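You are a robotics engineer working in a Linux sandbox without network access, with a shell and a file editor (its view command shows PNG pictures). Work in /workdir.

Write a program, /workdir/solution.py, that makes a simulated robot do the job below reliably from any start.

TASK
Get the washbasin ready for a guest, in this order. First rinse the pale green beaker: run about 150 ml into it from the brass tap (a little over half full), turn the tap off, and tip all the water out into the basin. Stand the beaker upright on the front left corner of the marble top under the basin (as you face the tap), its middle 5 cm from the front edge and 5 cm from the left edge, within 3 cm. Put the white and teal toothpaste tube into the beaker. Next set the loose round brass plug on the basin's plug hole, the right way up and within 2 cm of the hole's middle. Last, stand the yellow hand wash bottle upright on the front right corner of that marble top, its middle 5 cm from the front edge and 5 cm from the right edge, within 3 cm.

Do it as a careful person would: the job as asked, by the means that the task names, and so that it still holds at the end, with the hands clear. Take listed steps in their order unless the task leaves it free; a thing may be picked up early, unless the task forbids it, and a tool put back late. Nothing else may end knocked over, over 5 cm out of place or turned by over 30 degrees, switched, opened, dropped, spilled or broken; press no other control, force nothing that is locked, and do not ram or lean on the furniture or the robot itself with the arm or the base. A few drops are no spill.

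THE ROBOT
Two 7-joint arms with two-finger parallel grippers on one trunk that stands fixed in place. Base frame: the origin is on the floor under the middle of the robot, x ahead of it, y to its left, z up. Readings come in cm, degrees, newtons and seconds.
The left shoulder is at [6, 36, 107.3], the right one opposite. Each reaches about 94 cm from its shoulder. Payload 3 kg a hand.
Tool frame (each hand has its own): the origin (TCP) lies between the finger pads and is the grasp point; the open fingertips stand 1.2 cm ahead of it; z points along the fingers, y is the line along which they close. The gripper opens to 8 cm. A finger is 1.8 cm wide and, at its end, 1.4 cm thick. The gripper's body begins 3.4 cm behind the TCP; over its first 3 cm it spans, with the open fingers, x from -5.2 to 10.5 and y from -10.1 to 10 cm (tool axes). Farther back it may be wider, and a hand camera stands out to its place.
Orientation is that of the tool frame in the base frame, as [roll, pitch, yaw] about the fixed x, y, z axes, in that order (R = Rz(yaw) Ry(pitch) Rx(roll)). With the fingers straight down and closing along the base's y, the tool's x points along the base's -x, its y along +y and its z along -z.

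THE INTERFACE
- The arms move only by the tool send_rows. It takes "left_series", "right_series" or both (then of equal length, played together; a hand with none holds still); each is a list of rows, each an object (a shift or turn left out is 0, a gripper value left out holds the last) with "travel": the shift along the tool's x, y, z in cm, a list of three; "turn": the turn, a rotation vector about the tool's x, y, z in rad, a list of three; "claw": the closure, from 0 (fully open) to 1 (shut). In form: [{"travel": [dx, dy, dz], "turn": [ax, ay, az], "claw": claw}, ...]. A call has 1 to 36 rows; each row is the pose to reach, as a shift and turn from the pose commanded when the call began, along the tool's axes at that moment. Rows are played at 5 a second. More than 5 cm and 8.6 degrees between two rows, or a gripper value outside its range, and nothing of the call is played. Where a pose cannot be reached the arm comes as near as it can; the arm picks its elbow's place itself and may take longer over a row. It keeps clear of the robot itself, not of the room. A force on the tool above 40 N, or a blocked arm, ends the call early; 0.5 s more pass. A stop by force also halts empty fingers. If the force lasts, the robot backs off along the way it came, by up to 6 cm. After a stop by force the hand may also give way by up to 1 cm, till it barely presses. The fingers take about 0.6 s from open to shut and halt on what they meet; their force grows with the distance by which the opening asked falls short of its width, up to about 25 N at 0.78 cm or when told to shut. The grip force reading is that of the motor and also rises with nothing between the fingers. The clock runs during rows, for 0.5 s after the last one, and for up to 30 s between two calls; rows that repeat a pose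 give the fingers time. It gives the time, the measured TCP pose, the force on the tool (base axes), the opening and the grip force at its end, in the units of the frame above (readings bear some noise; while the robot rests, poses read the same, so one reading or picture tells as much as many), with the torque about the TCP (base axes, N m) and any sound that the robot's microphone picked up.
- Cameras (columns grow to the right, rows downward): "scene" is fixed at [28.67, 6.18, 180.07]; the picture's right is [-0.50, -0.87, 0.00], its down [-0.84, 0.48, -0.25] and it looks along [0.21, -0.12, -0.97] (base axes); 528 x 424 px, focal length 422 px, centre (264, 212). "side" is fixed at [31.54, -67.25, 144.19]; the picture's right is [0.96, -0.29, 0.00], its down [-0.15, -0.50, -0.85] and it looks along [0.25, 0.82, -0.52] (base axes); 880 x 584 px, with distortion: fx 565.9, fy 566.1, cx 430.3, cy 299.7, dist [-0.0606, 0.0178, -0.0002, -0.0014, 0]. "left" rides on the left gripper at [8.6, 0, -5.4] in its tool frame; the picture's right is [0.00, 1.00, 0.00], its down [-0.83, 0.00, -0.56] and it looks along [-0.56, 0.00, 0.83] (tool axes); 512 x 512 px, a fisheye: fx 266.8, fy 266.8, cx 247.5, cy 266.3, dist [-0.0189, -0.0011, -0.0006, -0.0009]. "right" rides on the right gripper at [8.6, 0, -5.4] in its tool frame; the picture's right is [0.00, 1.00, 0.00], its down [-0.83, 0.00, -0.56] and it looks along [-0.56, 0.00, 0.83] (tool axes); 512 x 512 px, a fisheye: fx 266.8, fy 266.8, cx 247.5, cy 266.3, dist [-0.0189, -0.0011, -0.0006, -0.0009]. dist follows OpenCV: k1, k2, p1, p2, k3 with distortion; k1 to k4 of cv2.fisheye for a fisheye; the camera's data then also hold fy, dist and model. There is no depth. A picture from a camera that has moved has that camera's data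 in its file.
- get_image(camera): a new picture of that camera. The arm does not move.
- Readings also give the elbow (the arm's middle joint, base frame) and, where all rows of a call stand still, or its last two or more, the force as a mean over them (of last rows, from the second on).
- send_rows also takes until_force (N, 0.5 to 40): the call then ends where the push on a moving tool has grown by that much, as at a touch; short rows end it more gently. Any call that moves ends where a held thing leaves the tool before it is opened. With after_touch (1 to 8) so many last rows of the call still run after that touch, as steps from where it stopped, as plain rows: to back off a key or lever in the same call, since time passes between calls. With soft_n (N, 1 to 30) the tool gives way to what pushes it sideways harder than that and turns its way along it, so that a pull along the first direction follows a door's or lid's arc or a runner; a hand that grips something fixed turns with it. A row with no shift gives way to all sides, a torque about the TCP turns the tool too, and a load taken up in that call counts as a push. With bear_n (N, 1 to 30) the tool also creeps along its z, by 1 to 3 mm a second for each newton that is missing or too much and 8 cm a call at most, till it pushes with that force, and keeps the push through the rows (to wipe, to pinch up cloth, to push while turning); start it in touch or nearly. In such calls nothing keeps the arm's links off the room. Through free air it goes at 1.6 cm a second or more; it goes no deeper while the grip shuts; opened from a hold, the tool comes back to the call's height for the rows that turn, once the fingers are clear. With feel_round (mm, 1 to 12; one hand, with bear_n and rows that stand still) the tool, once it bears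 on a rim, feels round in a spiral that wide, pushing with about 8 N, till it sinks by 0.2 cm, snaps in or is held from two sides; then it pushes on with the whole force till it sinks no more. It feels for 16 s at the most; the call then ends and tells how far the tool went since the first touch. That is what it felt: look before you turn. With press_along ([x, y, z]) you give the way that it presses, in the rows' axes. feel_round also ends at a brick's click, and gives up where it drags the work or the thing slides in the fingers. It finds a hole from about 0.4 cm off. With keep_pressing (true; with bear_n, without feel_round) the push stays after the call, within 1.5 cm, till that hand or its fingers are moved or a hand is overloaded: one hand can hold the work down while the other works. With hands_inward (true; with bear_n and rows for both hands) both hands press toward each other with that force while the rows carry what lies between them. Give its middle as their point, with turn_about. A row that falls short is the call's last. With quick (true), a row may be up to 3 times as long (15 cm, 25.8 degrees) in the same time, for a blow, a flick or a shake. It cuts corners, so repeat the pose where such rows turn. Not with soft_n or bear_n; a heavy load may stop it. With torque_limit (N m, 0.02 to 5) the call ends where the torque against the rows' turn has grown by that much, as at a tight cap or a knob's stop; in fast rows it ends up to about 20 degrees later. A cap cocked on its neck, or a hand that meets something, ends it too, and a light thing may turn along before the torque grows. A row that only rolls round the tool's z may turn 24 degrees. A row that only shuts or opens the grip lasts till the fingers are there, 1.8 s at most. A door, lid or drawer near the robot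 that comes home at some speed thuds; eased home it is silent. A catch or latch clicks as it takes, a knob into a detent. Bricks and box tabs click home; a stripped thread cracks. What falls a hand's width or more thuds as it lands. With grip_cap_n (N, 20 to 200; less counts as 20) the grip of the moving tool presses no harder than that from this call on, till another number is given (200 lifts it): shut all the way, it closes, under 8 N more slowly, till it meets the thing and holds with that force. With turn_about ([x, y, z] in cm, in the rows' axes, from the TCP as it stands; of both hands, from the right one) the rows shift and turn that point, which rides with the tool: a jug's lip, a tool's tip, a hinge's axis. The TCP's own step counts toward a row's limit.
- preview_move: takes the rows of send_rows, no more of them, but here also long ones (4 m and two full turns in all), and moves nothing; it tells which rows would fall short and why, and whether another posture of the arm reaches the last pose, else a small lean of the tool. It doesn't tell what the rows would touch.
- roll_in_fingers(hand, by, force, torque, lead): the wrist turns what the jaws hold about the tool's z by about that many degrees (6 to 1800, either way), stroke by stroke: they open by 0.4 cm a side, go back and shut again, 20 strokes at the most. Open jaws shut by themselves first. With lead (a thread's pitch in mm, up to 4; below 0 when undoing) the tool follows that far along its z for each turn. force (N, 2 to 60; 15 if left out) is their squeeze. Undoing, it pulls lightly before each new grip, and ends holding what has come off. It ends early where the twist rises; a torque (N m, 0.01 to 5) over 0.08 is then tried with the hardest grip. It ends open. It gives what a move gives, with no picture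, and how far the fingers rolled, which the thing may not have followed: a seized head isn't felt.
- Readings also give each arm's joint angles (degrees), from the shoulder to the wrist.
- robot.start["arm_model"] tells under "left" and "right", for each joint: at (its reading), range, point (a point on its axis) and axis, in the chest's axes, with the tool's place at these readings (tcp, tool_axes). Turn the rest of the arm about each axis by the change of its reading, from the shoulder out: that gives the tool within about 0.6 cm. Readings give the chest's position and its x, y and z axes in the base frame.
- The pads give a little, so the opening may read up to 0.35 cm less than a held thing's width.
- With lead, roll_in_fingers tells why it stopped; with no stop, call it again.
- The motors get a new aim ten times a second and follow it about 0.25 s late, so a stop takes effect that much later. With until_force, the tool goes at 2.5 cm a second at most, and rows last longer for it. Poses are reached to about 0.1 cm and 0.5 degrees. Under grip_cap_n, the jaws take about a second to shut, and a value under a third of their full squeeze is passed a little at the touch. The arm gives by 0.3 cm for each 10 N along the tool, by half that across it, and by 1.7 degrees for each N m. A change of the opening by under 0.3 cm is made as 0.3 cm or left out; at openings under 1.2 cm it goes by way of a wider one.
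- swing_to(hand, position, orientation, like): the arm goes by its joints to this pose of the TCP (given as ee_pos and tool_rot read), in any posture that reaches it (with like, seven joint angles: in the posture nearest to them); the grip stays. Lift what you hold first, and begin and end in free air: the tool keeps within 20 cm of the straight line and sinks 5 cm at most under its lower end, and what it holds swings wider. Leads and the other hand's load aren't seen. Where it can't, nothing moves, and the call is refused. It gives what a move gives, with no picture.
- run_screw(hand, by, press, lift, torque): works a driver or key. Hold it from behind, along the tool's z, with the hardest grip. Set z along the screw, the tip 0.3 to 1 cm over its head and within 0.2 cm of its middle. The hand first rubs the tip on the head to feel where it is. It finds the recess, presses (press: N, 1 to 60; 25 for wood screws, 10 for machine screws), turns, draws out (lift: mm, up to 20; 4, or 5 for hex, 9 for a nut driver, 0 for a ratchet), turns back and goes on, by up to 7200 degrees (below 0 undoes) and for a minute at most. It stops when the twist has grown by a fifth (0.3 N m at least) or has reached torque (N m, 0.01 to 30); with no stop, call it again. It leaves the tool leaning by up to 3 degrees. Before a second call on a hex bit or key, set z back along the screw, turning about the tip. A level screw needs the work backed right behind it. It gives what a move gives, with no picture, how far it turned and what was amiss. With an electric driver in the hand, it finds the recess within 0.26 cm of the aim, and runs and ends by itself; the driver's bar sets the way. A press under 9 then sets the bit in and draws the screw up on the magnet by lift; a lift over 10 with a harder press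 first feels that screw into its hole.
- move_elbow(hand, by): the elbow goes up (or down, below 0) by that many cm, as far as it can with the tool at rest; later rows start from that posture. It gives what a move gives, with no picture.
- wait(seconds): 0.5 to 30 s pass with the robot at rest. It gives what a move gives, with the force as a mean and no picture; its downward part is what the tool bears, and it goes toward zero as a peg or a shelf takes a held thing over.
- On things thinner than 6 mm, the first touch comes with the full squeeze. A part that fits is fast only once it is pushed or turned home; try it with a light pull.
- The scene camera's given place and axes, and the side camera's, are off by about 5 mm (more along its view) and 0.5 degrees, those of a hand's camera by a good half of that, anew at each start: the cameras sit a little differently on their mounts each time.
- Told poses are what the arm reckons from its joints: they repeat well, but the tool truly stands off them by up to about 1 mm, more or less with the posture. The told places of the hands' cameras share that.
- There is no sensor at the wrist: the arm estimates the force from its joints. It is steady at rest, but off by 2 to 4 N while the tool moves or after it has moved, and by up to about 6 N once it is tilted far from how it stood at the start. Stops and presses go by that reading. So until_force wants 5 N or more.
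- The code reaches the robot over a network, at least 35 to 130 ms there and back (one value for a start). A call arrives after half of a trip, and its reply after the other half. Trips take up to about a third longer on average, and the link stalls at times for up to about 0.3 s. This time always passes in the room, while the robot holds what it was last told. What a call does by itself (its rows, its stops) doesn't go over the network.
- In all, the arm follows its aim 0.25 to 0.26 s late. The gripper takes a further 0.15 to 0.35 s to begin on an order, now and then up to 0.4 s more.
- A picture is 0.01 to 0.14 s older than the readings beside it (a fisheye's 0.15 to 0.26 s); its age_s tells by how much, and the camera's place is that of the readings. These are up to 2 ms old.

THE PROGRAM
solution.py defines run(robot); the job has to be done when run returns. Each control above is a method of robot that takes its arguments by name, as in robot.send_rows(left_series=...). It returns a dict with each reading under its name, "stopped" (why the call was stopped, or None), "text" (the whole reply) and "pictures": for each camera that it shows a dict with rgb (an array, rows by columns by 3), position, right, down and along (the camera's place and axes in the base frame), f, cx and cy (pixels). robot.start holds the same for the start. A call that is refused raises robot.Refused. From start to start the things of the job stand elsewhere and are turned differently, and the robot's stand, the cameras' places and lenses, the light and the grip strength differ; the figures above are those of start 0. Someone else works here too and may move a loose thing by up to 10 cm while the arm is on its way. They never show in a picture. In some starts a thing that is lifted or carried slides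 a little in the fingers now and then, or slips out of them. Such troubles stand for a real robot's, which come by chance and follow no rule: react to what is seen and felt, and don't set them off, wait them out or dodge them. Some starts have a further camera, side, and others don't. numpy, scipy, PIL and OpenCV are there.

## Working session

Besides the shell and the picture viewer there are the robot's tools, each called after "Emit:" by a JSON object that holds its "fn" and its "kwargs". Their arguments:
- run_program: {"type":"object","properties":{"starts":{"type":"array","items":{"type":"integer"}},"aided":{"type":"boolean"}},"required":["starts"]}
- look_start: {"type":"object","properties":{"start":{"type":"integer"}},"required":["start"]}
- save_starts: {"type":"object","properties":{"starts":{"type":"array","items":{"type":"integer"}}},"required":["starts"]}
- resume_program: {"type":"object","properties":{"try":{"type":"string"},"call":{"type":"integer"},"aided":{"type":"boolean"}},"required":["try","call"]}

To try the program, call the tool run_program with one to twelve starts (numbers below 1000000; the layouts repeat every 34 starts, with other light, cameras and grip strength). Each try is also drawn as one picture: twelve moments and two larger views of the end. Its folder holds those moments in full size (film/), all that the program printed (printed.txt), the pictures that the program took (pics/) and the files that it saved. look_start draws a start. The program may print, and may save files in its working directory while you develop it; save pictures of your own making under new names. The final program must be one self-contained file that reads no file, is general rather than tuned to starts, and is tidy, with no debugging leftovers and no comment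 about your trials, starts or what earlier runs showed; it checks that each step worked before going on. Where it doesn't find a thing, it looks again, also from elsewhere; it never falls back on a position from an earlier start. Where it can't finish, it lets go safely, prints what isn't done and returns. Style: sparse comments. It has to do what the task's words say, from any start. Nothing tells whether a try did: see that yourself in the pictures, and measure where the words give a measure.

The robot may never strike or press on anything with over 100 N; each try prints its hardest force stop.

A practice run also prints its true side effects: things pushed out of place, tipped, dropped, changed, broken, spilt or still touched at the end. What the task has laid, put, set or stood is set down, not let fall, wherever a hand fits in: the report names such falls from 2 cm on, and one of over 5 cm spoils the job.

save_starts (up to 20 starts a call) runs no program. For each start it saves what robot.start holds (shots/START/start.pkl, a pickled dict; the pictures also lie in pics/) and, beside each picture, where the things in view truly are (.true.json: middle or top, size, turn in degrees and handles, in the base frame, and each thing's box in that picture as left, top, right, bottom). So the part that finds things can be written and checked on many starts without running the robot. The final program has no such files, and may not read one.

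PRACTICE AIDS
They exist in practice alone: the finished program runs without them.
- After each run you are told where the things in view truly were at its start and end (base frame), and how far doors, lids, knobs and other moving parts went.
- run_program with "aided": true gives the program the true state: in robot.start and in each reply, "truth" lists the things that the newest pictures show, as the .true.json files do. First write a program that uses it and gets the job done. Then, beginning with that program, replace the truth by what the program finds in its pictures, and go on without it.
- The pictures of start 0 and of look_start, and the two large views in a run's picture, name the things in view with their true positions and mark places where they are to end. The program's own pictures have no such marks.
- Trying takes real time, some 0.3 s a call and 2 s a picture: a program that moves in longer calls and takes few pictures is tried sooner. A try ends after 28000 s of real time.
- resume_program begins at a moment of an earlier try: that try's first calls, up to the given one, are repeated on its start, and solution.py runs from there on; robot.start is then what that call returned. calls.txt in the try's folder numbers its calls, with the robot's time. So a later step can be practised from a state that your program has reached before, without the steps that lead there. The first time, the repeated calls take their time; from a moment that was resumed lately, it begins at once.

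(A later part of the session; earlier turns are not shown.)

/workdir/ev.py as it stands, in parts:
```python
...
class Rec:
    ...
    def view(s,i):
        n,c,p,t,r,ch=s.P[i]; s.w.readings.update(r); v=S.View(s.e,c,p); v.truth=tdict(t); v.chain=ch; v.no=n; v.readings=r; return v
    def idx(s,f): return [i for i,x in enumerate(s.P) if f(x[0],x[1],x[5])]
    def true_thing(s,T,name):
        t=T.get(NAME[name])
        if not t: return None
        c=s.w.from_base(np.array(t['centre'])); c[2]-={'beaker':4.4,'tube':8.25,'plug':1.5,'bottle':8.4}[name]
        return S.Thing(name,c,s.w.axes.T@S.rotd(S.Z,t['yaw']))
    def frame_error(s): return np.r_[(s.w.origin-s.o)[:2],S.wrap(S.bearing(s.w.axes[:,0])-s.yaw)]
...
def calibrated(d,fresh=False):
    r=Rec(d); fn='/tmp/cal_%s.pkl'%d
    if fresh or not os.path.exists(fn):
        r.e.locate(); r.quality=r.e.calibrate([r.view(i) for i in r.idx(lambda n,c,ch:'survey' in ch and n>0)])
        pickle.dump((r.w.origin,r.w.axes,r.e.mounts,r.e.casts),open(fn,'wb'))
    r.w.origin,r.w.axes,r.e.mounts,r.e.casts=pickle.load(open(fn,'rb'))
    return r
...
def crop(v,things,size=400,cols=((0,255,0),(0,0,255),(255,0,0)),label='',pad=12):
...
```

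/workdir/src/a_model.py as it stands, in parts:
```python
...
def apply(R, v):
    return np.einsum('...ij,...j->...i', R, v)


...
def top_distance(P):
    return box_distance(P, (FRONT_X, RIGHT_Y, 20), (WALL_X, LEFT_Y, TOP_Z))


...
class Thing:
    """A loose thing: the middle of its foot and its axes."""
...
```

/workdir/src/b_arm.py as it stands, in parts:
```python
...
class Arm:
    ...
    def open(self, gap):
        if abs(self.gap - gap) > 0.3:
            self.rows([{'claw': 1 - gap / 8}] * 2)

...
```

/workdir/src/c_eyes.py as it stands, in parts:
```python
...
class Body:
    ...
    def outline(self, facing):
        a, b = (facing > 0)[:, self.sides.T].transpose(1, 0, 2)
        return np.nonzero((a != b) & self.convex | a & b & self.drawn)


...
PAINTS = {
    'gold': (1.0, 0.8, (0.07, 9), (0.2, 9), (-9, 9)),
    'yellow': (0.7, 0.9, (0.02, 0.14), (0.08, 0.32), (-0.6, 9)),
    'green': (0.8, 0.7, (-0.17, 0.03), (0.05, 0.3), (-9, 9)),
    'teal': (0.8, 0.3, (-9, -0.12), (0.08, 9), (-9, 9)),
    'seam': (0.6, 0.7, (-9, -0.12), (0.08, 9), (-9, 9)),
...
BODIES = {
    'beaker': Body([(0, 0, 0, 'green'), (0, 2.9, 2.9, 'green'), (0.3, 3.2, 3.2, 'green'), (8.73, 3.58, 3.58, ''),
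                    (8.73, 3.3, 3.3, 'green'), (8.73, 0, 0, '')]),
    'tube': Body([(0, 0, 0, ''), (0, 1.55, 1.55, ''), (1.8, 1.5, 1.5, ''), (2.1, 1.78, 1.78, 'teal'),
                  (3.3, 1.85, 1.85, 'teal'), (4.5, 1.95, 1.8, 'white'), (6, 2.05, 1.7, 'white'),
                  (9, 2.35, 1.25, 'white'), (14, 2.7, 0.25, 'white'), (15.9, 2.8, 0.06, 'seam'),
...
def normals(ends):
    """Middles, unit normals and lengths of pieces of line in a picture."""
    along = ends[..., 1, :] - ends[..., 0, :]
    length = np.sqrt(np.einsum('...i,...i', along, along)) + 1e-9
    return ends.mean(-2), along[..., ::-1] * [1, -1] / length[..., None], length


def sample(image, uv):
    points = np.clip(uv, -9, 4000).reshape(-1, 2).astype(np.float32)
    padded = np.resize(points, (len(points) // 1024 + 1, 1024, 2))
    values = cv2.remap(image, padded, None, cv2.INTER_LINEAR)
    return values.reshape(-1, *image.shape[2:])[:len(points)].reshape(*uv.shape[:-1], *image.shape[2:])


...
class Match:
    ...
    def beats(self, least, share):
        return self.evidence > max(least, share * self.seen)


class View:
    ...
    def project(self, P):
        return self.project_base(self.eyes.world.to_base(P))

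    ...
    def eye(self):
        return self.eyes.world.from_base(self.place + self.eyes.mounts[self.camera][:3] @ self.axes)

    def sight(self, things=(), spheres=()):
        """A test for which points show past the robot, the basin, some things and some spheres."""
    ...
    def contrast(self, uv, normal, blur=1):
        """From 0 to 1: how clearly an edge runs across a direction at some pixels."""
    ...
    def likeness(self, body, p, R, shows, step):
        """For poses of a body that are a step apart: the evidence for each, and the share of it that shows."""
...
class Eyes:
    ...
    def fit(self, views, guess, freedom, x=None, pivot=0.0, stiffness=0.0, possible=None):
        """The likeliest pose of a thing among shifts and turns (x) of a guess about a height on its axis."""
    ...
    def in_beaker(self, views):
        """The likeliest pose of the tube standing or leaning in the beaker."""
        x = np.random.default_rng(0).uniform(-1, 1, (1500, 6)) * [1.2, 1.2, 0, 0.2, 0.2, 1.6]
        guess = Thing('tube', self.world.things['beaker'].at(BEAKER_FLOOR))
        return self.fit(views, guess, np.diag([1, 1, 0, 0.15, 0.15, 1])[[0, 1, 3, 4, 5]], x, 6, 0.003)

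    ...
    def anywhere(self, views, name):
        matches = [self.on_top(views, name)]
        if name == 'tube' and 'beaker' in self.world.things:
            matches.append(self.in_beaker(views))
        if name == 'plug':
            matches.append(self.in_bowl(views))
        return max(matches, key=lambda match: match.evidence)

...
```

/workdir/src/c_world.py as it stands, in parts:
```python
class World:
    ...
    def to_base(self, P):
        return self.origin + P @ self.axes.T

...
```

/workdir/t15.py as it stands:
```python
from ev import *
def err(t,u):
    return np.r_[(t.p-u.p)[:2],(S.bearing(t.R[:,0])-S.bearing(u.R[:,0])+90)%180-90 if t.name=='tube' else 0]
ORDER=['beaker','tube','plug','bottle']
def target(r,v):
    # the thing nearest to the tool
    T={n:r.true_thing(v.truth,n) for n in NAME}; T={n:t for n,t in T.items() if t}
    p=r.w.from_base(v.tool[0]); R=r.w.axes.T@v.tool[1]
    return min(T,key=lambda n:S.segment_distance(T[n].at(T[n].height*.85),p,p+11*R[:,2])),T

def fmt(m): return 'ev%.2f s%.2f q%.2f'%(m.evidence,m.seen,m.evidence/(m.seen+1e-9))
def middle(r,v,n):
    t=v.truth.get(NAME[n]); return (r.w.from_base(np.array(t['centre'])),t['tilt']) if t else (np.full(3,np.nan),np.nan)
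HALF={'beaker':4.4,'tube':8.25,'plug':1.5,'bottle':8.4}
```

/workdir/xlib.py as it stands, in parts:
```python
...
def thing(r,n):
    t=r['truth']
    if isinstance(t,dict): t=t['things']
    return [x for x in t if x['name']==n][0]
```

View /workdir/v/a.png

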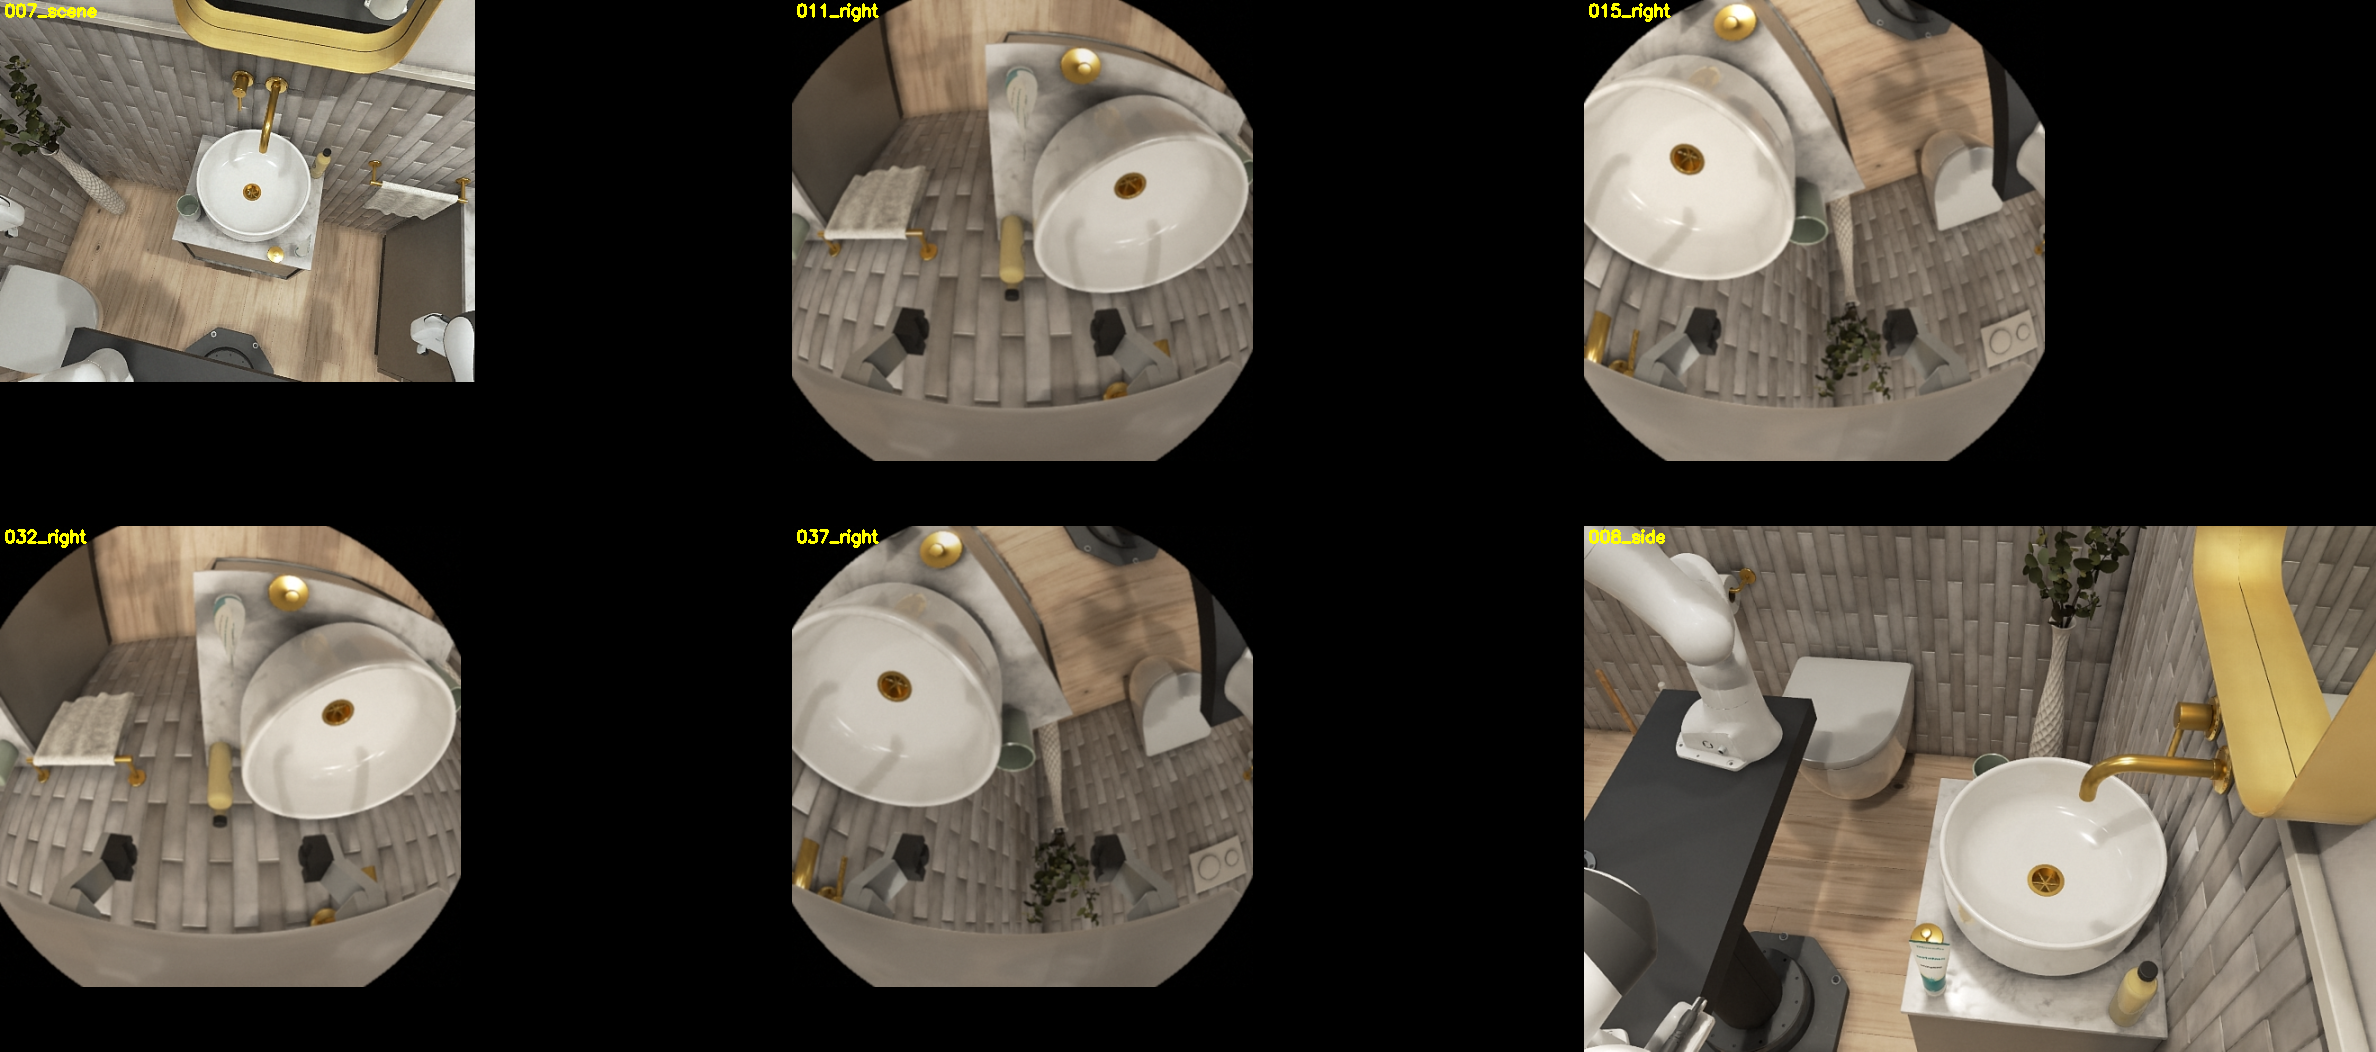

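Emit:
{"fn": "run_program", "kwargs": {"starts": [235], "aided": true}}

```text
start 235: the program ran to its end; ended at 257 s after 128 calls; force stops 0; side effects: none; picture: runs/035_start235/film.png
truly, at the start (base frame, cm): rinsing beaker middle [59.5, 23.2, 81.0], turned 0.0 degrees; basin middle [70.4, 4.4, 83.9], turned 0.0 degrees; vanity top middle [69.6, 3.9, 76.0], turned 0.0 degrees; toothpaste tube middle [54.0, -15.0, 84.8], turned 0.0 degrees; basin plug middle [51.6, -7.4, 78.1], turned 4.0 degrees; plug hole top [70.4, 4.4, 78.7], turned 0.0 degrees; hand wash bottle middle [83.3, -16.2, 85.0], turned 178.0 degrees; temperature knob middle [87.0, 12.3, 112.2], turned to 0.0 degrees (shut -45.0, open 45.0); tap lever middle [86.0, 12.3, 107.1], turned to 0.0 degrees (shut 0.0, open 48.0)
truly, at the end (base frame, cm): rinsing beaker middle [59.5, 23.2, 81.0], turned 0.0 degrees; basin middle [70.4, 4.4, 83.9], turned 0.0 degrees; vanity top middle [69.6, 3.9, 76.0], turned 0.0 degrees; toothpaste tube middle [54.0, -15.0, 84.8], turned 0.0 degrees; basin plug middle [51.6, -7.4, 78.1], turned 4.0 degrees; plug hole top [70.4, 4.4, 78.7], turned 0.0 degrees; hand wash bottle middle [83.3, -16.2, 85.0], turned 178.0 degrees
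truly, parts that move: temperature knob turns from -45 (shut) to 45 (open) degrees: 0 at the start, 0 to 0 on the way, 0 at the end; tap lever turns from 0 (shut) to 48 (open) degrees: 0 at the start, 0 to 0 on the way, 0 at the end
not found: tube | Not done: rinse beaker | Not done: stand beaker on left corner | Not done: put tube into beaker | Not done: set plug on plug hole | Not done: stand bottle on right corner
```

```bash
cd /workdir && cp bak/final2.py solution.py; grep -E "any|calib" runs/035_start235/log.txt; cat src/d_task.py | sed -n 1,60p; grep -n "def vantages" -A22 src/d_task.py
```

```text
   calibrated 0.8515513915403269 [70.57  4.45  0.  ] -0.027975952713427097
   any beaker 5 ev1.31 s3.17 [-11.   18.8  76.6] lean 0 err [0.1 0.  0. ] true tilt 0
   any bottle 5 ev1.52 s3.30 [ 12.9 -20.8  76.6] lean 0 err [ 0.2 -0.1  0. ] true tilt 0
   any plug 5 ev1.61 s4.62 [-18.8 -11.7  76.6] lean 0 err [0.2 0.1 0. ] true tilt 0
   any tube 5 ev0.23 s2.36 [-16.5 -19.7  76.6] lean 0 err [ 0.1 -0.2  0. ] true tilt 0
   any tube 2 ev0.09 s0.91 [-16.2 -19.5  76.6] lean 0 err [0.4 0.  0. ] true tilt 0
   any tube 4 ev0.10 s1.31 [-16.1 -19.5  76.6] lean 0 err [ 0.4 -0.1  0. ] true tilt 0
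   any tube 5 ev0.08 s1.70 [-16.4 -20.8  76.6] lean 0 err [ 0.2 -1.4  0. ] true tilt 0
   any tube 5 ev0.28 s2.80 [-16.4 -20.9  76.6] lean 0 err [ 0.1 -1.4  0. ] true tilt 0
   any tube 5 ev0.32 s2.84 [-16.6 -19.6  76.6] lean 0 err [-0.1 -0.2  0. ] true tilt 0
   any tube 5 ev0.33 s2.39 [-16.6 -19.5  76.6] lean 0 err [-0.1 -0.   0. ] true tilt 0
   any tube 5 ev0.42 s2.56 [-16.6 -19.5  76.6] lean 0 err [-0. -0.  0.] true tilt 0
   any tube 5 ev0.27 s1.95 [-16.2 -19.5  76.6] lean 0 err [ 0.4 -0.   0. ] true tilt 0
   any tube 5 ev0.30 s2.59 [-16.2 -19.5  76.6] lean 0 err [ 0.4 -0.1  0. ] true tilt 0
   any tube 5 ev0.45 s2.53 [-16.5 -19.7  76.6] lean 0 err [ 0.  -0.2  0. ] true tilt 0
   any tube 5 ev0.42 s2.98 [-16.7 -19.6  76.6] lean 0 err [-0.2 -0.1  0. ] true tilt 0
   any tube 5 ev0.33 s2.78 [-16.5 -19.6  76.6] lean 0 err [ 0.  -0.2  0. ] true tilt 0
   any tube 5 ev0.32 s2.41 [-16.6 -19.5  76.6] lean 0 err [-0.1 -0.   0. ] true tilt 0
   any tube 5 ev0.42 s2.60 [-16.6 -19.5  76.6] lean 0 err [-0.1 -0.1  0. ] true tilt 0


BEAKER_GOAL = np.array([FRONT_X + 5, LEFT_Y - 5, TOP_Z])
BOTTLE_GOAL = np.array([FRONT_X + 5, RIGHT_Y + 5, TOP_Z])
PLUG_GOAL = np.array([0, 0, HOLE_Z])
BEAKER_FLOOR = 0.5
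CARRY_Z = {'beaker': RIM_Z + 2.5, 'tube': RIM_Z + 4, 'plug': RIM_Z + 2.5, 'bottle': RIM_Z + 2.5}
SKIM = 1.5
OPENING = {'beaker': 8.0, 'tube': 4.5, 'plug': 4.5, 'bottle': 5.5}
TUBE_TIP, TUBE_TAPER = 19.08, 0.225  # between the pads the tube is TAPER times as thick as they are below TIP
HELD_GAP = {'beaker': (6.4, 7.5), 'tube': (0.15, 2.2), 'plug': (0.8, 2.4), 'bottle': (1.8, 3.0)}

# Grips on upright things: the fingers' tilt from straight down, their height on the thing, a cost.
POURING_GRIPS = [(82, 5.5, 0), (72, 7.3, 1.5), (57, 7.6, 3), (50, 7.6, 3)]
GRIPS = {
    'beaker': [(0, 6.3, 0), (10, 6.7, 0), (20, 7.1, 0.5), (30, 7.4, 1), (40, 7.6, 1.5)],
    'tube': [(0, 13.7, 0), (12, 14.1, 0.3), (24, 14.5, 1)],
    'plug': [(20, 2.9, 0), (27, 2.95, 0), (34, 2.95, 0), (41, 2.95, 0)],
    'bottle': [(0, 15.9, 0), (15, 16.0, 0), (30, 16.2, 0.5), (42, 16.4, 1)],
}

# A stage takes the path before it and yields the paths that could follow; Arm.plan picks among them.


def pointing(R):
    """The level direction toward which the fingers lean."""
    return unit(flat(R[:, 2]) - 0.01 * flat(R[:, 0]))


def holding(hold, foot, R):
    """The tool pose with axes R that brings a held thing's foot to a place."""
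    return foot - R @ hold.p, R


def vantages(target, used):
    """Stage: poses whose camera sees a place past the basin, from a direction not used yet."""
    def stage(_):
        for head in range(0, 360, 30):
            for tilt, roll in ((0, 0), (20, 0), (10, 180), (35, 180), (50, 180)):
                R = tool_axes(head, tilt, roll)
                back = R @ unit([0.25, 0, -1])
                sight = target + np.outer(np.arange(2, 25), back)
                hidden = np.maximum(0, 2.5 - basin_distance(sight).min())
                cost = 2 * hidden + abs(back[2] - 0.85) * 6 + sum(8 * (back @ other > 0.9) for other in used)
                yield Path([(target + 35 * back - R @ CAMERA_MOUNT, R)], cost=cost)
    return stage


def grasps(thing, grips):
    """Stage: from a pose with a good view of an upright thing to the pose that grips it."""
    if thing.name == 'tube':
        heads = [(bearing(thing.R[:, 0]) + a + b, abs(b) / 15, glance)
                 for a in (0, 180) for b in (0, -15, 15) for glance in (-40 - b, 40 - b)]
    else:
        heads = [(bearing(-thing.p) + a, 0, 0) for a in range(-180, 180, 15)]

    def stage(_):
        for head, awry, glance in heads:
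            for tilt, height, cost in grips:
                R, ahead = tool_axes(head, tilt, 180 * (tilt > 65)), heading(head)
35:def vantages(target, used):
36-    """Stage: poses whose camera sees a place past the basin, from a direction not used yet."""
37-    def stage(_):
38-        for head in range(0, 360, 30):
39-            for tilt, roll in ((0, 0), (20, 0), (10, 180), (35, 180), (50, 180)):
40-                R = tool_axes(head, tilt, roll)
41-                back = R @ unit([0.25, 0, -1])
42-                sight = target + np.outer(np.arange(2, 25), back)
43-                hidden = np.maximum(0, 2.5 - basin_distance(sight).min())
44-                cost = 2 * hidden + abs(back[2] - 0.85) * 6 + sum(8 * (back @ other > 0.9) for other in used)
45-                yield Path([(target + 35 * back - R @ CAMERA_MOUNT, R)], cost=cost)
46-    return stage
47-
48-
49-def grasps(thing, grips):
50-    """Stage: from a pose with a good view of an upright thing to the pose that grips it."""
51-    if thing.name == 'tube':
52-        heads = [(bearing(thing.R[:, 0]) + a + b, abs(b) / 15, glance)
53-                 for a in (0, 180) for b in (0, -15, 15) for glance in (-40 - b, 40 - b)]
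54-    else:
55-        heads = [(bearing(-thing.p) + a, 0, 0) for a in range(-180, 180, 15)]
56-
57-    def stage(_):
```

```bash
cd /workdir && cat > t40.py <<'E'
from t15 import *
d=sys.argv[1]
r=calibrated(d)
print(r.frame_error(), r.e.casts)
ims=[]
def parts(v,t,step=0.03):
    body=S.BODIES[t.name]; p=t.p[None]; R=t.R[None]
    shows=v.sight([],[])
    facing = body.facing(S.apply(R.transpose(0, 2, 1), v.eye - p))
    pose, edge = body.outline(facing)
    ends = p[pose, None] + body.edges[edge] @ R[pose].transpose(0, 2, 1)
    uv, normal, length = S.normals(v.project(ends))
    share = length / length.sum(); sh=shows(ends.mean(1), uv)
    out='edge %.2f/%.2f'%((share*sh*v.contrast(uv,normal,1)).sum(),(share*sh).sum())
    for paint in ('teal','seam','white'):
        pose, face = np.nonzero((facing > 0) & (body.paints == paint))
        P = p[pose] + S.apply(R[pose], body.middles[face]); uv=v.project(P)
        size, least = facing[pose, face], np.linalg.norm(body.normals[body.paints == paint], axis=1).sum() / 5
        share = size / max(size.sum(), least); sh=shows(P,uv)
        red, yellow = np.moveaxis(S.sample(v.chroma, uv) - v.eyes.casts[v.camera], -1, 0)
        out+=' | %s %.2f/%.2f red10 %.2f gr %.2f'%(paint,(share*sh*v.paint(paint,uv)).sum()/S.PAINTS[paint][1],(share*sh).sum(),np.percentile(red,10) if len(red) else 0,np.percentile(yellow-red,90) if len(red) else 0)
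    return out
for i in range(len(r.P)):
    n,c,p,t,rd,ch=r.P[i]
    if n==0 or not ({'survey','find_missing'}&set(ch)): continue
    v=r.view(i); t=r.true_thing(v.truth,'tube')
    if not t: continue
    m=r.e.fit([v],t,np.diag([.2,.2,0,0,0,.05])[[0,1,5]],stiffness=0.02)
    if m.seen<0.2: continue
    print(i,c,fmt(m),parts(v,m.thing))
    if len(ims)<12 and not (c=='scene' and i>6): ims.append(crop(v,[m.thing],300,label='%d %s'%(i,c)))
while len(ims)%4: ims.append(np.zeros_like(ims[0]))
cv2.imwrite('v/a.png',np.vstack([np.hstack(ims[i:i+4]) for i in range(0,len(ims),4)]))
E
python3 t40.py 035_start235
```

```text
[ 0.17  0.05 -0.03] {'scene': array([0.  , 0.04]), 'right': array([0.04, 0.07]), 'left': array([0.03, 0.08]), 'side': array([0.03, 0.06])}
4 scene ev0.01 s0.61 q0.01 edge 0.30/1.00 | teal 0.00/0.27 red10 -0.03 gr 0.06 | seam 0.00/0.44 red10 -0.01 gr 0.02 | white 0.63/0.57 red10 -0.01 gr 0.04
5 side ev0.21 s0.84 q0.25 edge 0.44/1.00 | teal 1.27/0.48 red10 -0.35 gr 0.36 | seam 0.17/1.00 red10 -0.11 gr 0.28 | white 0.80/0.98 red10 -0.24 gr 0.26
6 right ev0.06 s0.52 q0.11 edge 0.30/1.00 | teal 0.13/0.22 red10 -0.12 gr 0.14 | seam 0.00/0.15 red10 -0.00 gr 0.04 | white 0.44/0.44 red10 -0.02 gr 0.08
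8 left ev0.04 s0.41 q0.10 edge 0.23/0.51 | teal 0.00/0.24 red10 -0.03 gr 0.03 | seam 0.01/0.37 red10 -0.08 gr 0.07 | white 0.74/0.68 red10 -0.02 gr 0.02
9 right ev0.07 s0.52 q0.13 edge 0.31/1.00 | teal 0.13/0.22 red10 -0.13 gr 0.14 | seam 0.00/0.13 red10 -0.00 gr 0.04 | white 0.44/0.44 red10 -0.03 gr 0.08
10 scene ev-0.00 s0.40 q-0.00 edge 0.17/0.64 | teal 0.00/0.27 red10 -0.03 gr 0.06 | seam 0.00/0.16 red10 -0.00 gr 0.03 | white 0.46/0.43 red10 -0.01 gr 0.04
12 scene ev0.01 s0.39 q0.04 edge 0.23/0.66 | teal 0.00/0.00 red10 -0.02 gr -0.00 | seam 0.00/0.44 red10 -0.01 gr 0.03 | white 0.32/0.42 red10 -0.01 gr 0.02
13 left ev0.03 s0.41 q0.08 edge 0.22/0.51 | teal 0.00/0.25 red10 -0.02 gr 0.03 | seam 0.00/0.37 red10 -0.08 gr 0.06 | white 0.75/0.69 red10 -0.01 gr 0.02
14 scene ev0.00 s0.61 q0.01 edge 0.30/1.00 | teal 0.00/0.27 red10 -0.03 gr 0.06 | seam 0.00/0.44 red10 -0.01 gr 0.03 | white 0.63/0.57 red10 -0.01 gr 0.03
15 right ev0.24 s0.72 q0.33 edge 0.29/1.00 | teal 1.72/0.83 red10 -0.31 gr 0.32 | seam 0.00/0.10 red10 0.03 gr 0.05 | white 0.67/0.71 red10 -0.01 gr 0.07
16 scene ev0.01 s0.61 q0.01 edge 0.31/1.00 | teal 0.00/0.27 red10 -0.03 gr 0.07 | seam 0.00/0.44 red10 -0.01 gr 0.03 | white 0.62/0.57 red10 -0.01 gr 0.04
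17 right ev0.14 s0.29 q0.50 edge 0.13/0.32 | teal 0.77/0.45 red10 -0.20 gr 0.21 | seam 0.00/0.00 red10 0.01 gr 0.04 | white 0.30/0.31 red10 -0.01 gr 0.05
18 scene ev0.01 s0.61 q0.01 edge 0.30/1.00 | teal 0.00/0.27 red10 -0.03 gr 0.07 | seam 0.00/0.44 red10 -0.01 gr 0.02 | white 0.63/0.57 red10 -0.01 gr 0.03
19 right ev0.26 s0.87 q0.30 edge 0.55/1.00 | teal 0.69/0.61 red10 -0.21 gr 0.21 | seam 0.04/0.99 red10 -0.09 gr 0.18 | white 0.87/0.92 red10 -0.01 gr 0.05
21 left ev0.22 s0.44 q0.50 edge 0.16/0.45 | teal 0.00/0.00 red10 0.00 gr 0.01 | seam 1.21/1.00 red10 -0.26 gr 0.26 | white 0.51/0.46 red10 -0.02 gr 0.02
22 scene ev0.00 s0.61 q0.00 edge 0.29/1.00 | teal 0.00/0.27 red10 -0.03 gr 0.06 | seam 0.00/0.44 red10 -0.02 gr 0.02 | white 0.63/0.57 red10 -0.01 gr 0.03
23 right ev0.09 s0.53 q0.18 edge 0.31/1.00 | teal 0.23/0.23 red10 -0.14 gr 0.15 | seam 0.00/0.16 red10 -0.00 gr 0.03 | white 0.44/0.45 red10 -0.01 gr 0.07
24 scene ev-0.00 s0.40 q-0.00 edge 0.18/0.64 | teal 0.00/0.27 red10 -0.03 gr 0.06 | seam 0.00/0.16 red10 -0.00 gr 0.03 | white 0.44/0.41 red10 -0.01 gr 0.03
25 left ev0.27 s0.46 q0.59 edge 0.29/0.49 | teal 0.00/0.00 red10 0.00 gr 0.02 | seam 1.41/1.00 red10 -0.22 gr 0.22 | white 0.62/0.56 red10 -0.02 gr 0.02
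26 scene ev0.00 s0.61 q0.00 edge 0.29/1.00 | teal 0.00/0.27 red10 -0.04 gr 0.07 | seam 0.00/0.44 red10 -0.01 gr 0.02 | white 0.63/0.57 red10 -0.01 gr 0.03
27 left ev0.20 s0.43 q0.46 edge 0.19/0.43 | teal 0.00/0.00 red10 0.00 gr 0.01 | seam 0.86/1.00 red10 -0.20 gr 0.20 | white 0.49/0.44 red10 -0.02 gr 0.02
28 scene ev-0.00 s0.61 q-0.00 edge 0.28/1.00 | teal 0.00/0.27 red10 -0.04 gr 0.06 | seam 0.00/0.44 red10 -0.02 gr 0.02 | white 0.63/0.57 red10 -0.02 gr 0.03
29 right ev0.26 s0.72 q0.35 edge 0.33/1.00 | teal 1.73/0.83 red10 -0.31 gr 0.32 | seam 0.00/0.10 red10 0.04 gr 0.05 | white 0.66/0.71 red10 -0.02 gr 0.08
30 scene ev0.01 s0.61 q0.02 edge 0.31/1.00 | teal 0.00/0.27 red10 -0.03 gr 0.06 | seam 0.00/0.44 red10 -0.01 gr 0.02 | white 0.63/0.57 red10 -0.01 gr 0.03
31 right ev0.12 s0.26 q0.48 edge 0.10/0.28 | teal 0.62/0.41 red10 -0.18 gr 0.19 | seam 0.00/0.00 red10 -0.00 gr 0.05 | white 0.28/0.29 red10 -0.01 gr 0.06
32 scene ev0.01 s0.61 q0.01 edge 0.31/1.00 | teal 0.00/0.27 red10 -0.03 gr 0.07 | seam 0.00/0.44 red10 -0.01 gr 0.02 | white 0.63/0.57 red10 -0.01 gr 0.03
33 right ev0.25 s0.87 q0.28 edge 0.55/1.00 | teal 0.72/0.61 red10 -0.21 gr 0.22 | seam 0.00/1.00 red10 -0.07 gr 0.17 | white 0.88/0.93 red10 -0.02 gr 0.04
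35 left ev0.22 s0.44 q0.49 edge 0.15/0.45 | teal 0.00/0.00 red10 0.00 gr 0.01 | seam 1.18/1.00 red10 -0.27 gr 0.25 | white 0.51/0.46 red10 -0.02 gr 0.01
36 scene ev0.00 s0.61 q0.00 edge 0.29/1.00 | teal 0.00/0.27 red10 -0.04 gr 0.06 | seam 0.00/0.44 red10 -0.02 gr 0.02 | white 0.63/0.57 red10 -0.01 gr 0.03
```

View /workdir/v/a.png

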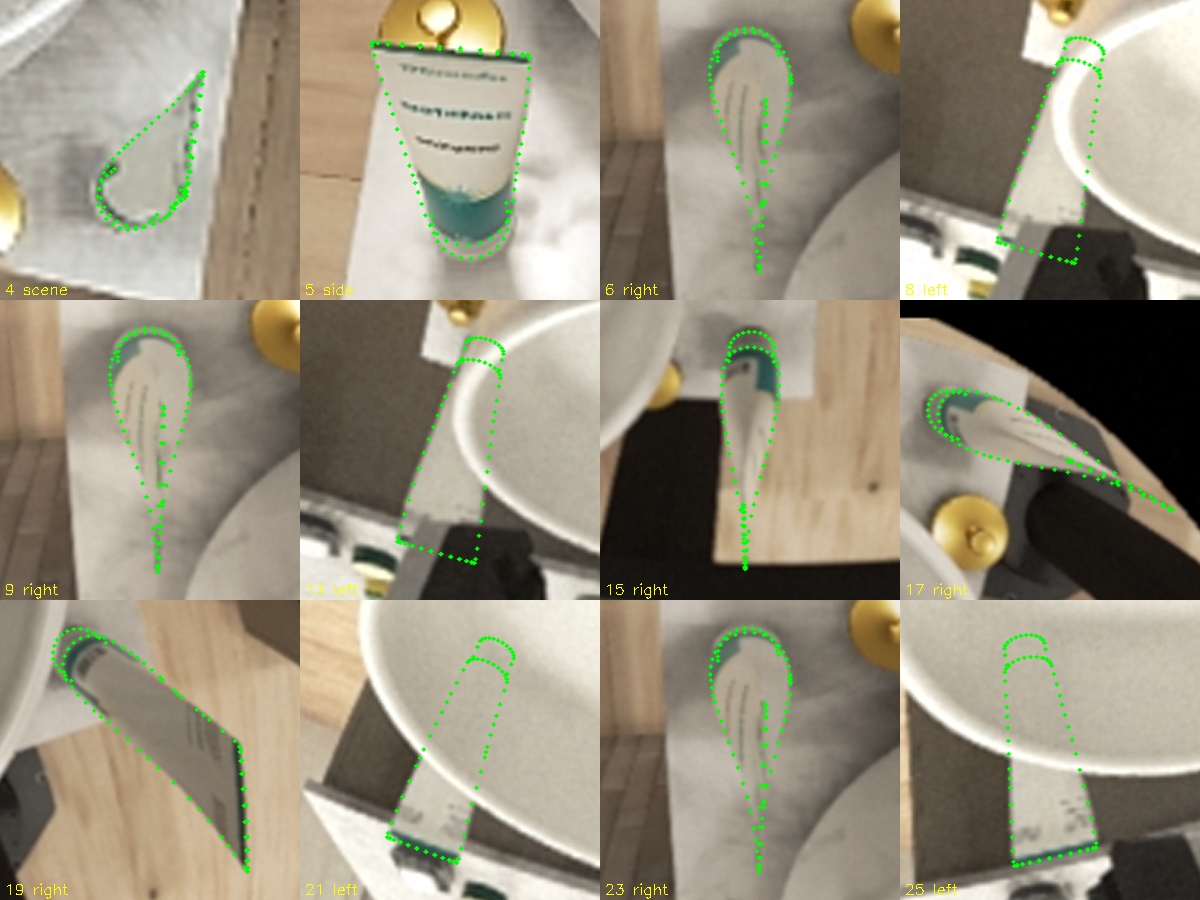

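```bash
cd /workdir && cat src/c_world.py; nproc; ls runs/*/xlog.pkl | cut -d/ -f2 | cut -c1-3 | sort | uniq -c | tr '\n' ' '; sed -n 170,421p src/e_job.py
```

```text
class World:
    """The link to the robot, the vanity's place in the base frame and the loose things' last known poses."""

    def __init__(self, robot):
        self.robot, self.readings = robot, dict(robot.start)
        self.origin, self.axes = np.zeros(3), np.eye(3)
        self.things, self.last_places = {}, {}

    def call(self, control, **arguments):
        try:
            reply = getattr(self.robot, control)(**arguments)
        except self.robot.Refused as refusal:
            raise Refusal(f'{control} was refused: {refusal}') from refusal
        self.readings.update(reply)
        return reply

    def forget(self, name):
        self.last_places[name] = self.things[name].at(2)
        return self.things.pop(name)

    def from_base(self, P):
        return (P - self.origin) @ self.axes

    def to_base(self, P):
        return self.origin + P @ self.axes.T

    def distance(self, P, *touched, top=True):
        d = [room_distance(P)] + [thing.distance(P) for name, thing in self.things.items() if name not in touched]
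        if len(self.things) < len(SHAPES):
            d.append(box_distance(P, (FRONT_X, RIGHT_Y, TOP_Z), (WALL_X, LEFT_Y, TOP_Z + 17.5)))
        if top:
            d.append(top_distance(P))
        if 'lever' not in touched:
            d.append(lever_distance(P))
        return np.min(d, axis=0)
2
      1 003       1 004      10 009      12 013       4 014      12 015      12 016      12 017      12 018      12 025      12 026       6 027       4 028       4 031       1 035         """Lower the held thing until it stands at a goal."""
        last, height = np.inf, arm.load.p[2] - goal[2]
        while height > 0.15 and last - height > 0.25:
            above, speed = (1.5, 2.5) if height > 2.2 else (-0.3, 1.0)
            arm.move(*holding(arm.hold, goal + above * Z, R), speed=speed, until_force=6)
            self.check_grip(arm)
            last, height = height, arm.load.p[2] - goal[2]
        if height > 2.5:
            arm.move(arm.pose[0] + 3 * Z, R, speed=4)
            raise Trouble(f'the {arm.hold.name} met something on its way down')

    def set_down(self, arm, stage):
        """Carry the held thing to where a stage ends, stand it there and let go."""
        name = arm.hold.name
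        path = arm.plan([stage, letting_go]).paths[0]
        self.convey(arm, path, path.poses[:-1], speed=5)
        self.check_load(arm)
        moved = self.moved_vessel(arm, path.target) if path.target else 0
        path, away = arm.plan([settling(path, moved), letting_go]).paths
        self.convey(arm, path, path.poses[:1], speed=3)
        p, R = path.poses[-1]
        thing = path.hold.carried_to(p, R)
        self.lower(arm, thing.p, R)
        shift = arm.pose[0] - p
        arm.open(OPENING[name])
        self.things[name], arm.hold = thing, None
        for (p, R), speed in zip(away.poses, (4, 12)):
            arm.follow([(p + shift, R)], speed=speed)
        self.eyes.confirm(arm, name, 8)

    def weigh(self, seconds=0.5):
        """The time and the load on the beaker's hand, in ml of water above an unknown offset."""
        reply = self.world.call('wait', seconds=seconds)
        return reply['time_s'] - seconds / 2, -reply['right_mean force'][2] * ML_PER_N

    def flow(self, weights):
        return theilslopes(*np.array(weights).T[::-1])[0]

    def fill(self):
        """Pull the lever, time the flow by the beaker's gain in weight and shut the tap again."""
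        arm = self.left
        plan = arm.plan([lever_grasps], anywhere=True)
        arm.open(3.5)
        arm.travel(plan.first)
        shift = self.eyes.lever(arm)
        view, near, grip = [(p + shift, R) for p, R in plan.paths[0].poses[:3]]

        def lever_at(angle):
            p, R = on_lever(angle, grip[0] - shift, grip[1])
            return p + shift, R

        arm.follow([near], speed=8)
        arm.follow([grip], speed=2.5, until_force=7)
        arm.shut(1.2, force=20)
        if not 0.7 < arm.gap < 1.6:
            raise Trouble('the lever is not in the fingers')
        self.check_grip(self.right)
        try:
            arm.move(*lever_at(11), speed=3, start=grip)
            began = self.world.readings['time_s']
            weights = [self.weigh() for _ in range(3)]
            while True:
                rate = self.flow(weights)
                left = began + (WATER_ML - self.water) / max(rate, 1e-3) - 1.5 - self.world.readings['time_s']
                if left < 1.7 or rate < 3 or self.right.gap < HELD_GAP['beaker'][0]:
                    break
                weights.append(self.weigh())
            time.sleep(np.clip(left, 0, 1.7) * (rate >= 3))
        finally:
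            arm.move(*lever_at(-4.5), speed=3, start=lever_at(11))
        self.water += max(rate, 0) * (self.world.readings['time_s'] - began - 0.3)
        if self.flow([self.weigh() for _ in range(4)]) > 3:
            arm.move(*lever_at(-9), speed=2, until_force=20)
        arm.move(*lever_at(-1.5), start=lever_at(-4.5))
        arm.open(3.5)
        arm.follow([near, view], speed=6)
        self.park(arm)
        if self.water < 0.85 * WATER_ML:
            raise Trouble('too little water ran into the beaker')

    def pour(self, stages):
        arm = self.right
        poses = arm.plan(stages).paths[0].poses
        arm.follow(poses[:2], speed=5, spin=20)
        arm.follow(poses[2:6], speed=4, spin=10)
        self.weigh(3)
        self.check_grip(arm)
        self.water, self.rinsed = 0.0, True
        arm.follow(poses[6:], speed=7)
        self.check_load(arm)

    def pouring_cost(self, place, stages):
        beaker = self.things['beaker']
        self.things['beaker'] = Thing('beaker', place)
        try:
            return self.choose([grasps(self.things['beaker'], POURING_GRIPS)] + stages, [self.right])[1].cost
        except Trouble:
            return np.inf
        finally:
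            self.things['beaker'] = beaker

    def rinse(self):
        """The right hand holds the beaker; where it can hardly get at it, the beaker is first moved forward."""
        if self.left.hold:
            self.start_afresh()
            return
        arm, beaker = self.right, self.things['beaker']
        if not arm.hold:
            self.park(arm)
            self.lever_plans = self.left.plans([lever_grasps], anywhere=True)
        stages = [raising, under_tap(self.lever_plans), tipping, over_basin(BEAKER_GOAL), letting_go]
        cost = 0 if arm.hold else self.pouring_cost(beaker.p, stages)
        if cost > 14:
            places = [rotd(Z, angle) @ corner(beaker, 1.7) for angle in (0, 7)]
            costs = [self.pouring_cost(place, stages) + 2 * i for i, place in enumerate(places)]
            if min(costs) < cost - 4:
                self.move_along_top('beaker', places[np.argmin(costs)], [self.left, self.right])
        self.pick('beaker', POURING_GRIPS, stages, [arm])
        self.carry(arm, stages, 2)
        if self.water < 0.85 * WATER_ML:
            self.fill()
        self.pour(stages[2:])

    def move_along_top(self, name, goal, arms):
        stage = along_top(goal)
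        self.set_down(self.pick(name, GRIPS[name], [stage, letting_go], arms), stage)

    def move_over_rim(self, name, stage):
        stages = [raising, stage, letting_go]
        arm = self.pick(name, GRIPS[name], stages, [self.right, self.left])
        self.carry(arm, stages, 1)
        self.set_down(arm, stage)

    def stand_beaker(self):
        if self.right.hold:
            self.set_down(self.right, over_basin(BEAKER_GOAL))
        else:
            self.move_along_top('beaker', BEAKER_GOAL, [self.left, self.right])

    def put_tube(self):
        self.move_over_rim('tube', over_basin(self.things['beaker'].at(BEAKER_FLOOR), 'beaker'))

    def set_plug(self):
        self.move_over_rim('plug', onto_hole)

    def stand_bottle(self):
        self.move_along_top('bottle', BOTTLE_GOAL, [self.right, self.left])

    def stands(self, name, goal, within, lean=8, height=0):
        thing = self.things.get(name)
        return (thing is not None and name not in self.eyes.held() and thing.lean < lean
                and np.linalg.norm(thing.at(height) - height * Z - goal) < within)

    def steps_left(self):
        beaker = self.things.get('beaker')
        steps = [('rinse the beaker', self.rinse, self.rinsed),
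                 ('stand the beaker on the left corner', self.stand_beaker, self.stands('beaker', BEAKER_GOAL, 2)),
                 ('put the tube into the beaker', self.put_tube, beaker and self.stands('tube', beaker.p, 3, 35, 6)),
                 ('set the plug on the plug hole', self.set_plug, self.stands('plug', PLUG_GOAL, 1.4, 20)),
                 ('stand the bottle on the right corner', self.stand_bottle, self.stands('bottle', BOTTLE_GOAL, 2))]
        return [(words, action) for words, action, done in steps if not done]

    def recover(self):
        """After a trouble: notice what has left the fingers and bring empty hands into free air."""
        for arm in (self.left, self.right):
            try:
                if arm.hold:
                    self.check_grip(arm)
            except Trouble as trouble:
                print(trouble)
            if not arm.hold and arm.margin(arm.q) < 2:
                arm.open(max(arm.gap, 4.5))
                arm.withdraw()

    def let_go(self, arm):
        """Stand a held thing back or on a free corner; failing that, lower it until it rests."""
        name = arm.hold.name
        for goal in (self.things[name].p, BEAKER_GOAL, BOTTLE_GOAL):
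            goal = flat(goal) + TOP_Z * Z
            if arm.hold:
                self.attempt(self.move_along_top, name, goal, [arm])
            if arm.hold:
                self.attempt(self.move_over_rim, name, over_basin(goal))
        if not arm.hold:
            return
        p, R = arm.pose
        arm.move(p - (arm.load.p[2] - TOP_Z) * Z, R, speed=2.5, until_force=6)
        arm.open(OPENING[name])
        self.world.forget(name)
        arm.hold = None
        arm.withdraw()

    def start_afresh(self):
        """Empty the hands and doubt all that was seen so far."""
        for arm in (self.left, self.right):
            if arm.hold:
                self.let_go(arm)
        for name in list(self.things):
            self.world.forget(name)

    def attempt(self, action, *arguments):
        try:
            action(*arguments)
            return True
        except Trouble as trouble:
            print('Trouble:', trouble)
            if action != self.recover:
                self.attempt(self.recover)
            return False

    def work(self, step):
        """Do a step; what cannot be carried on as it is held is put back, to be taken another way."""
        try:
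            step()
        except NoWay:
            for arm in (self.left, self.right):
                if arm.hold:
                    arm.shunned.append(arm.approach)
                    self.let_go(arm)
            raise

    def advance(self):
        """Do the next step; when none is left, look everything over once more."""
        if not self.surveyed:
            self.survey()
        self.find_missing()
        if not self.steps_left():
            self.start_afresh()
            self.find_missing()
        steps = self.steps_left()
        self.over = not steps
        if steps:
            self.work(steps[0][1])

    def run(self):
        failures = 0
        for _ in range(MOST_ATTEMPTS):
            failures = 0 if self.attempt(self.advance) else failures + 1
            if self.over or failures >= MOST_FAILURES:
                break
            if failures == 3:
                self.attempt(self.start_afresh)
        for arm in (self.left, self.right):
            if arm.hold:
                self.attempt(self.let_go, arm)
            self.attempt(self.park, arm)
        for words, _ in self.steps_left():
            print('Not done:', words)


def run(robot):
    Job(robot).run()
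```

```bash
cd /workdir && cat > t41.py <<'E'
# true against best false tube matches, for the survey and each later search
from t15 import *
from multiprocessing import Pool
def on_top(e,views,name,keep):
    guess=S.Thing(name,S.TOP_Z*S.Z)
    def possible(p):
        return (np.hypot(p[:,0],p[:,1])>(17 if name=='plug' else 16.5+guess.radius/2))&(S.top_distance(p)<0.3)&(p[:,0]<S.WALL_X-1)&keep(p)
    x=np.mgrid[S.FRONT_X:S.WALL_X:0.9,S.RIGHT_Y:S.LEFT_Y:0.9,0:1,0:1,0:1,0:1].reshape(6,-1).T
    x=x[possible(guess.p+x[:,:3])]; x[:,5]=np.random.default_rng(0).uniform(-1.6,1.6,len(x))
    return e.fit(views,guess,np.eye(6)[[0,1,5]],x,possible=possible)
def per_view(e,views,t):
    others=[x for n,x in e.world.things.items() if n!=t.name]; spout=e.world.to_base(S.SPOUT_SPOTS),np.full(len(S.SPOUT_SPOTS),1.2)
    return [(v.camera,*v.likeness(S.BODIES[t.name],t.p[None],t.R[None],v.sight(others,[spout]),0.03)[:,0]) for v in views]
def one(d):
    try:
        r=calibrated(d); views=[r.view(i) for i in r.idx(lambda n,c,ch:'survey' in ch and n>0)]
        for n in ('beaker','bottle','plug'):
            m=r.e.anywhere(views,n)
            if m.beats(.3,.2): r.w.things[n]=m.thing
        t=[r.true_thing(v.truth,'tube') for v in views]; t=[x for x in t if x]
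        if not t: return None
        t=t[-1]
        a=r.e.on_top(views,'tube'); b=on_top(r.e,views,'tube',lambda p:np.hypot(*(p-t.p)[:,:2].T)>4)
        c=r.e.in_beaker(views) if 'beaker' in r.w.things else b
        if c.evidence>b.evidence: b=c
        out=(d,err(a.thing,t),per_view(r.e,views,a.thing),per_view(r.e,views,b.thing),b.thing.p)
        print(d,out[1].round(1),fmt(a),'| false',fmt(b),b.thing.p.round(0),flush=True); return out
    except Exception as e: print(d,'EXC',repr(e)); return None
ds=sorted(os.path.basename(os.path.dirname(f)) for f in glob.glob('runs/0[123]*/xlog.pkl') if f[5:8]>='015')
with Pool(2) as P: R=[x for x in P.map(one,ds,1) if x]
pickle.dump(R,open('/tmp/t41.pkl','wb'))
E
time python3 t41.py > /tmp/t41.txt; sort -t q -k2 /tmp/t41.txt | head -20; wc -l /tmp/t41.txt
```

```text
Still running in the background as job /tmp/bash_jobs.1000/92beebd1f31a (pid 11041).
```

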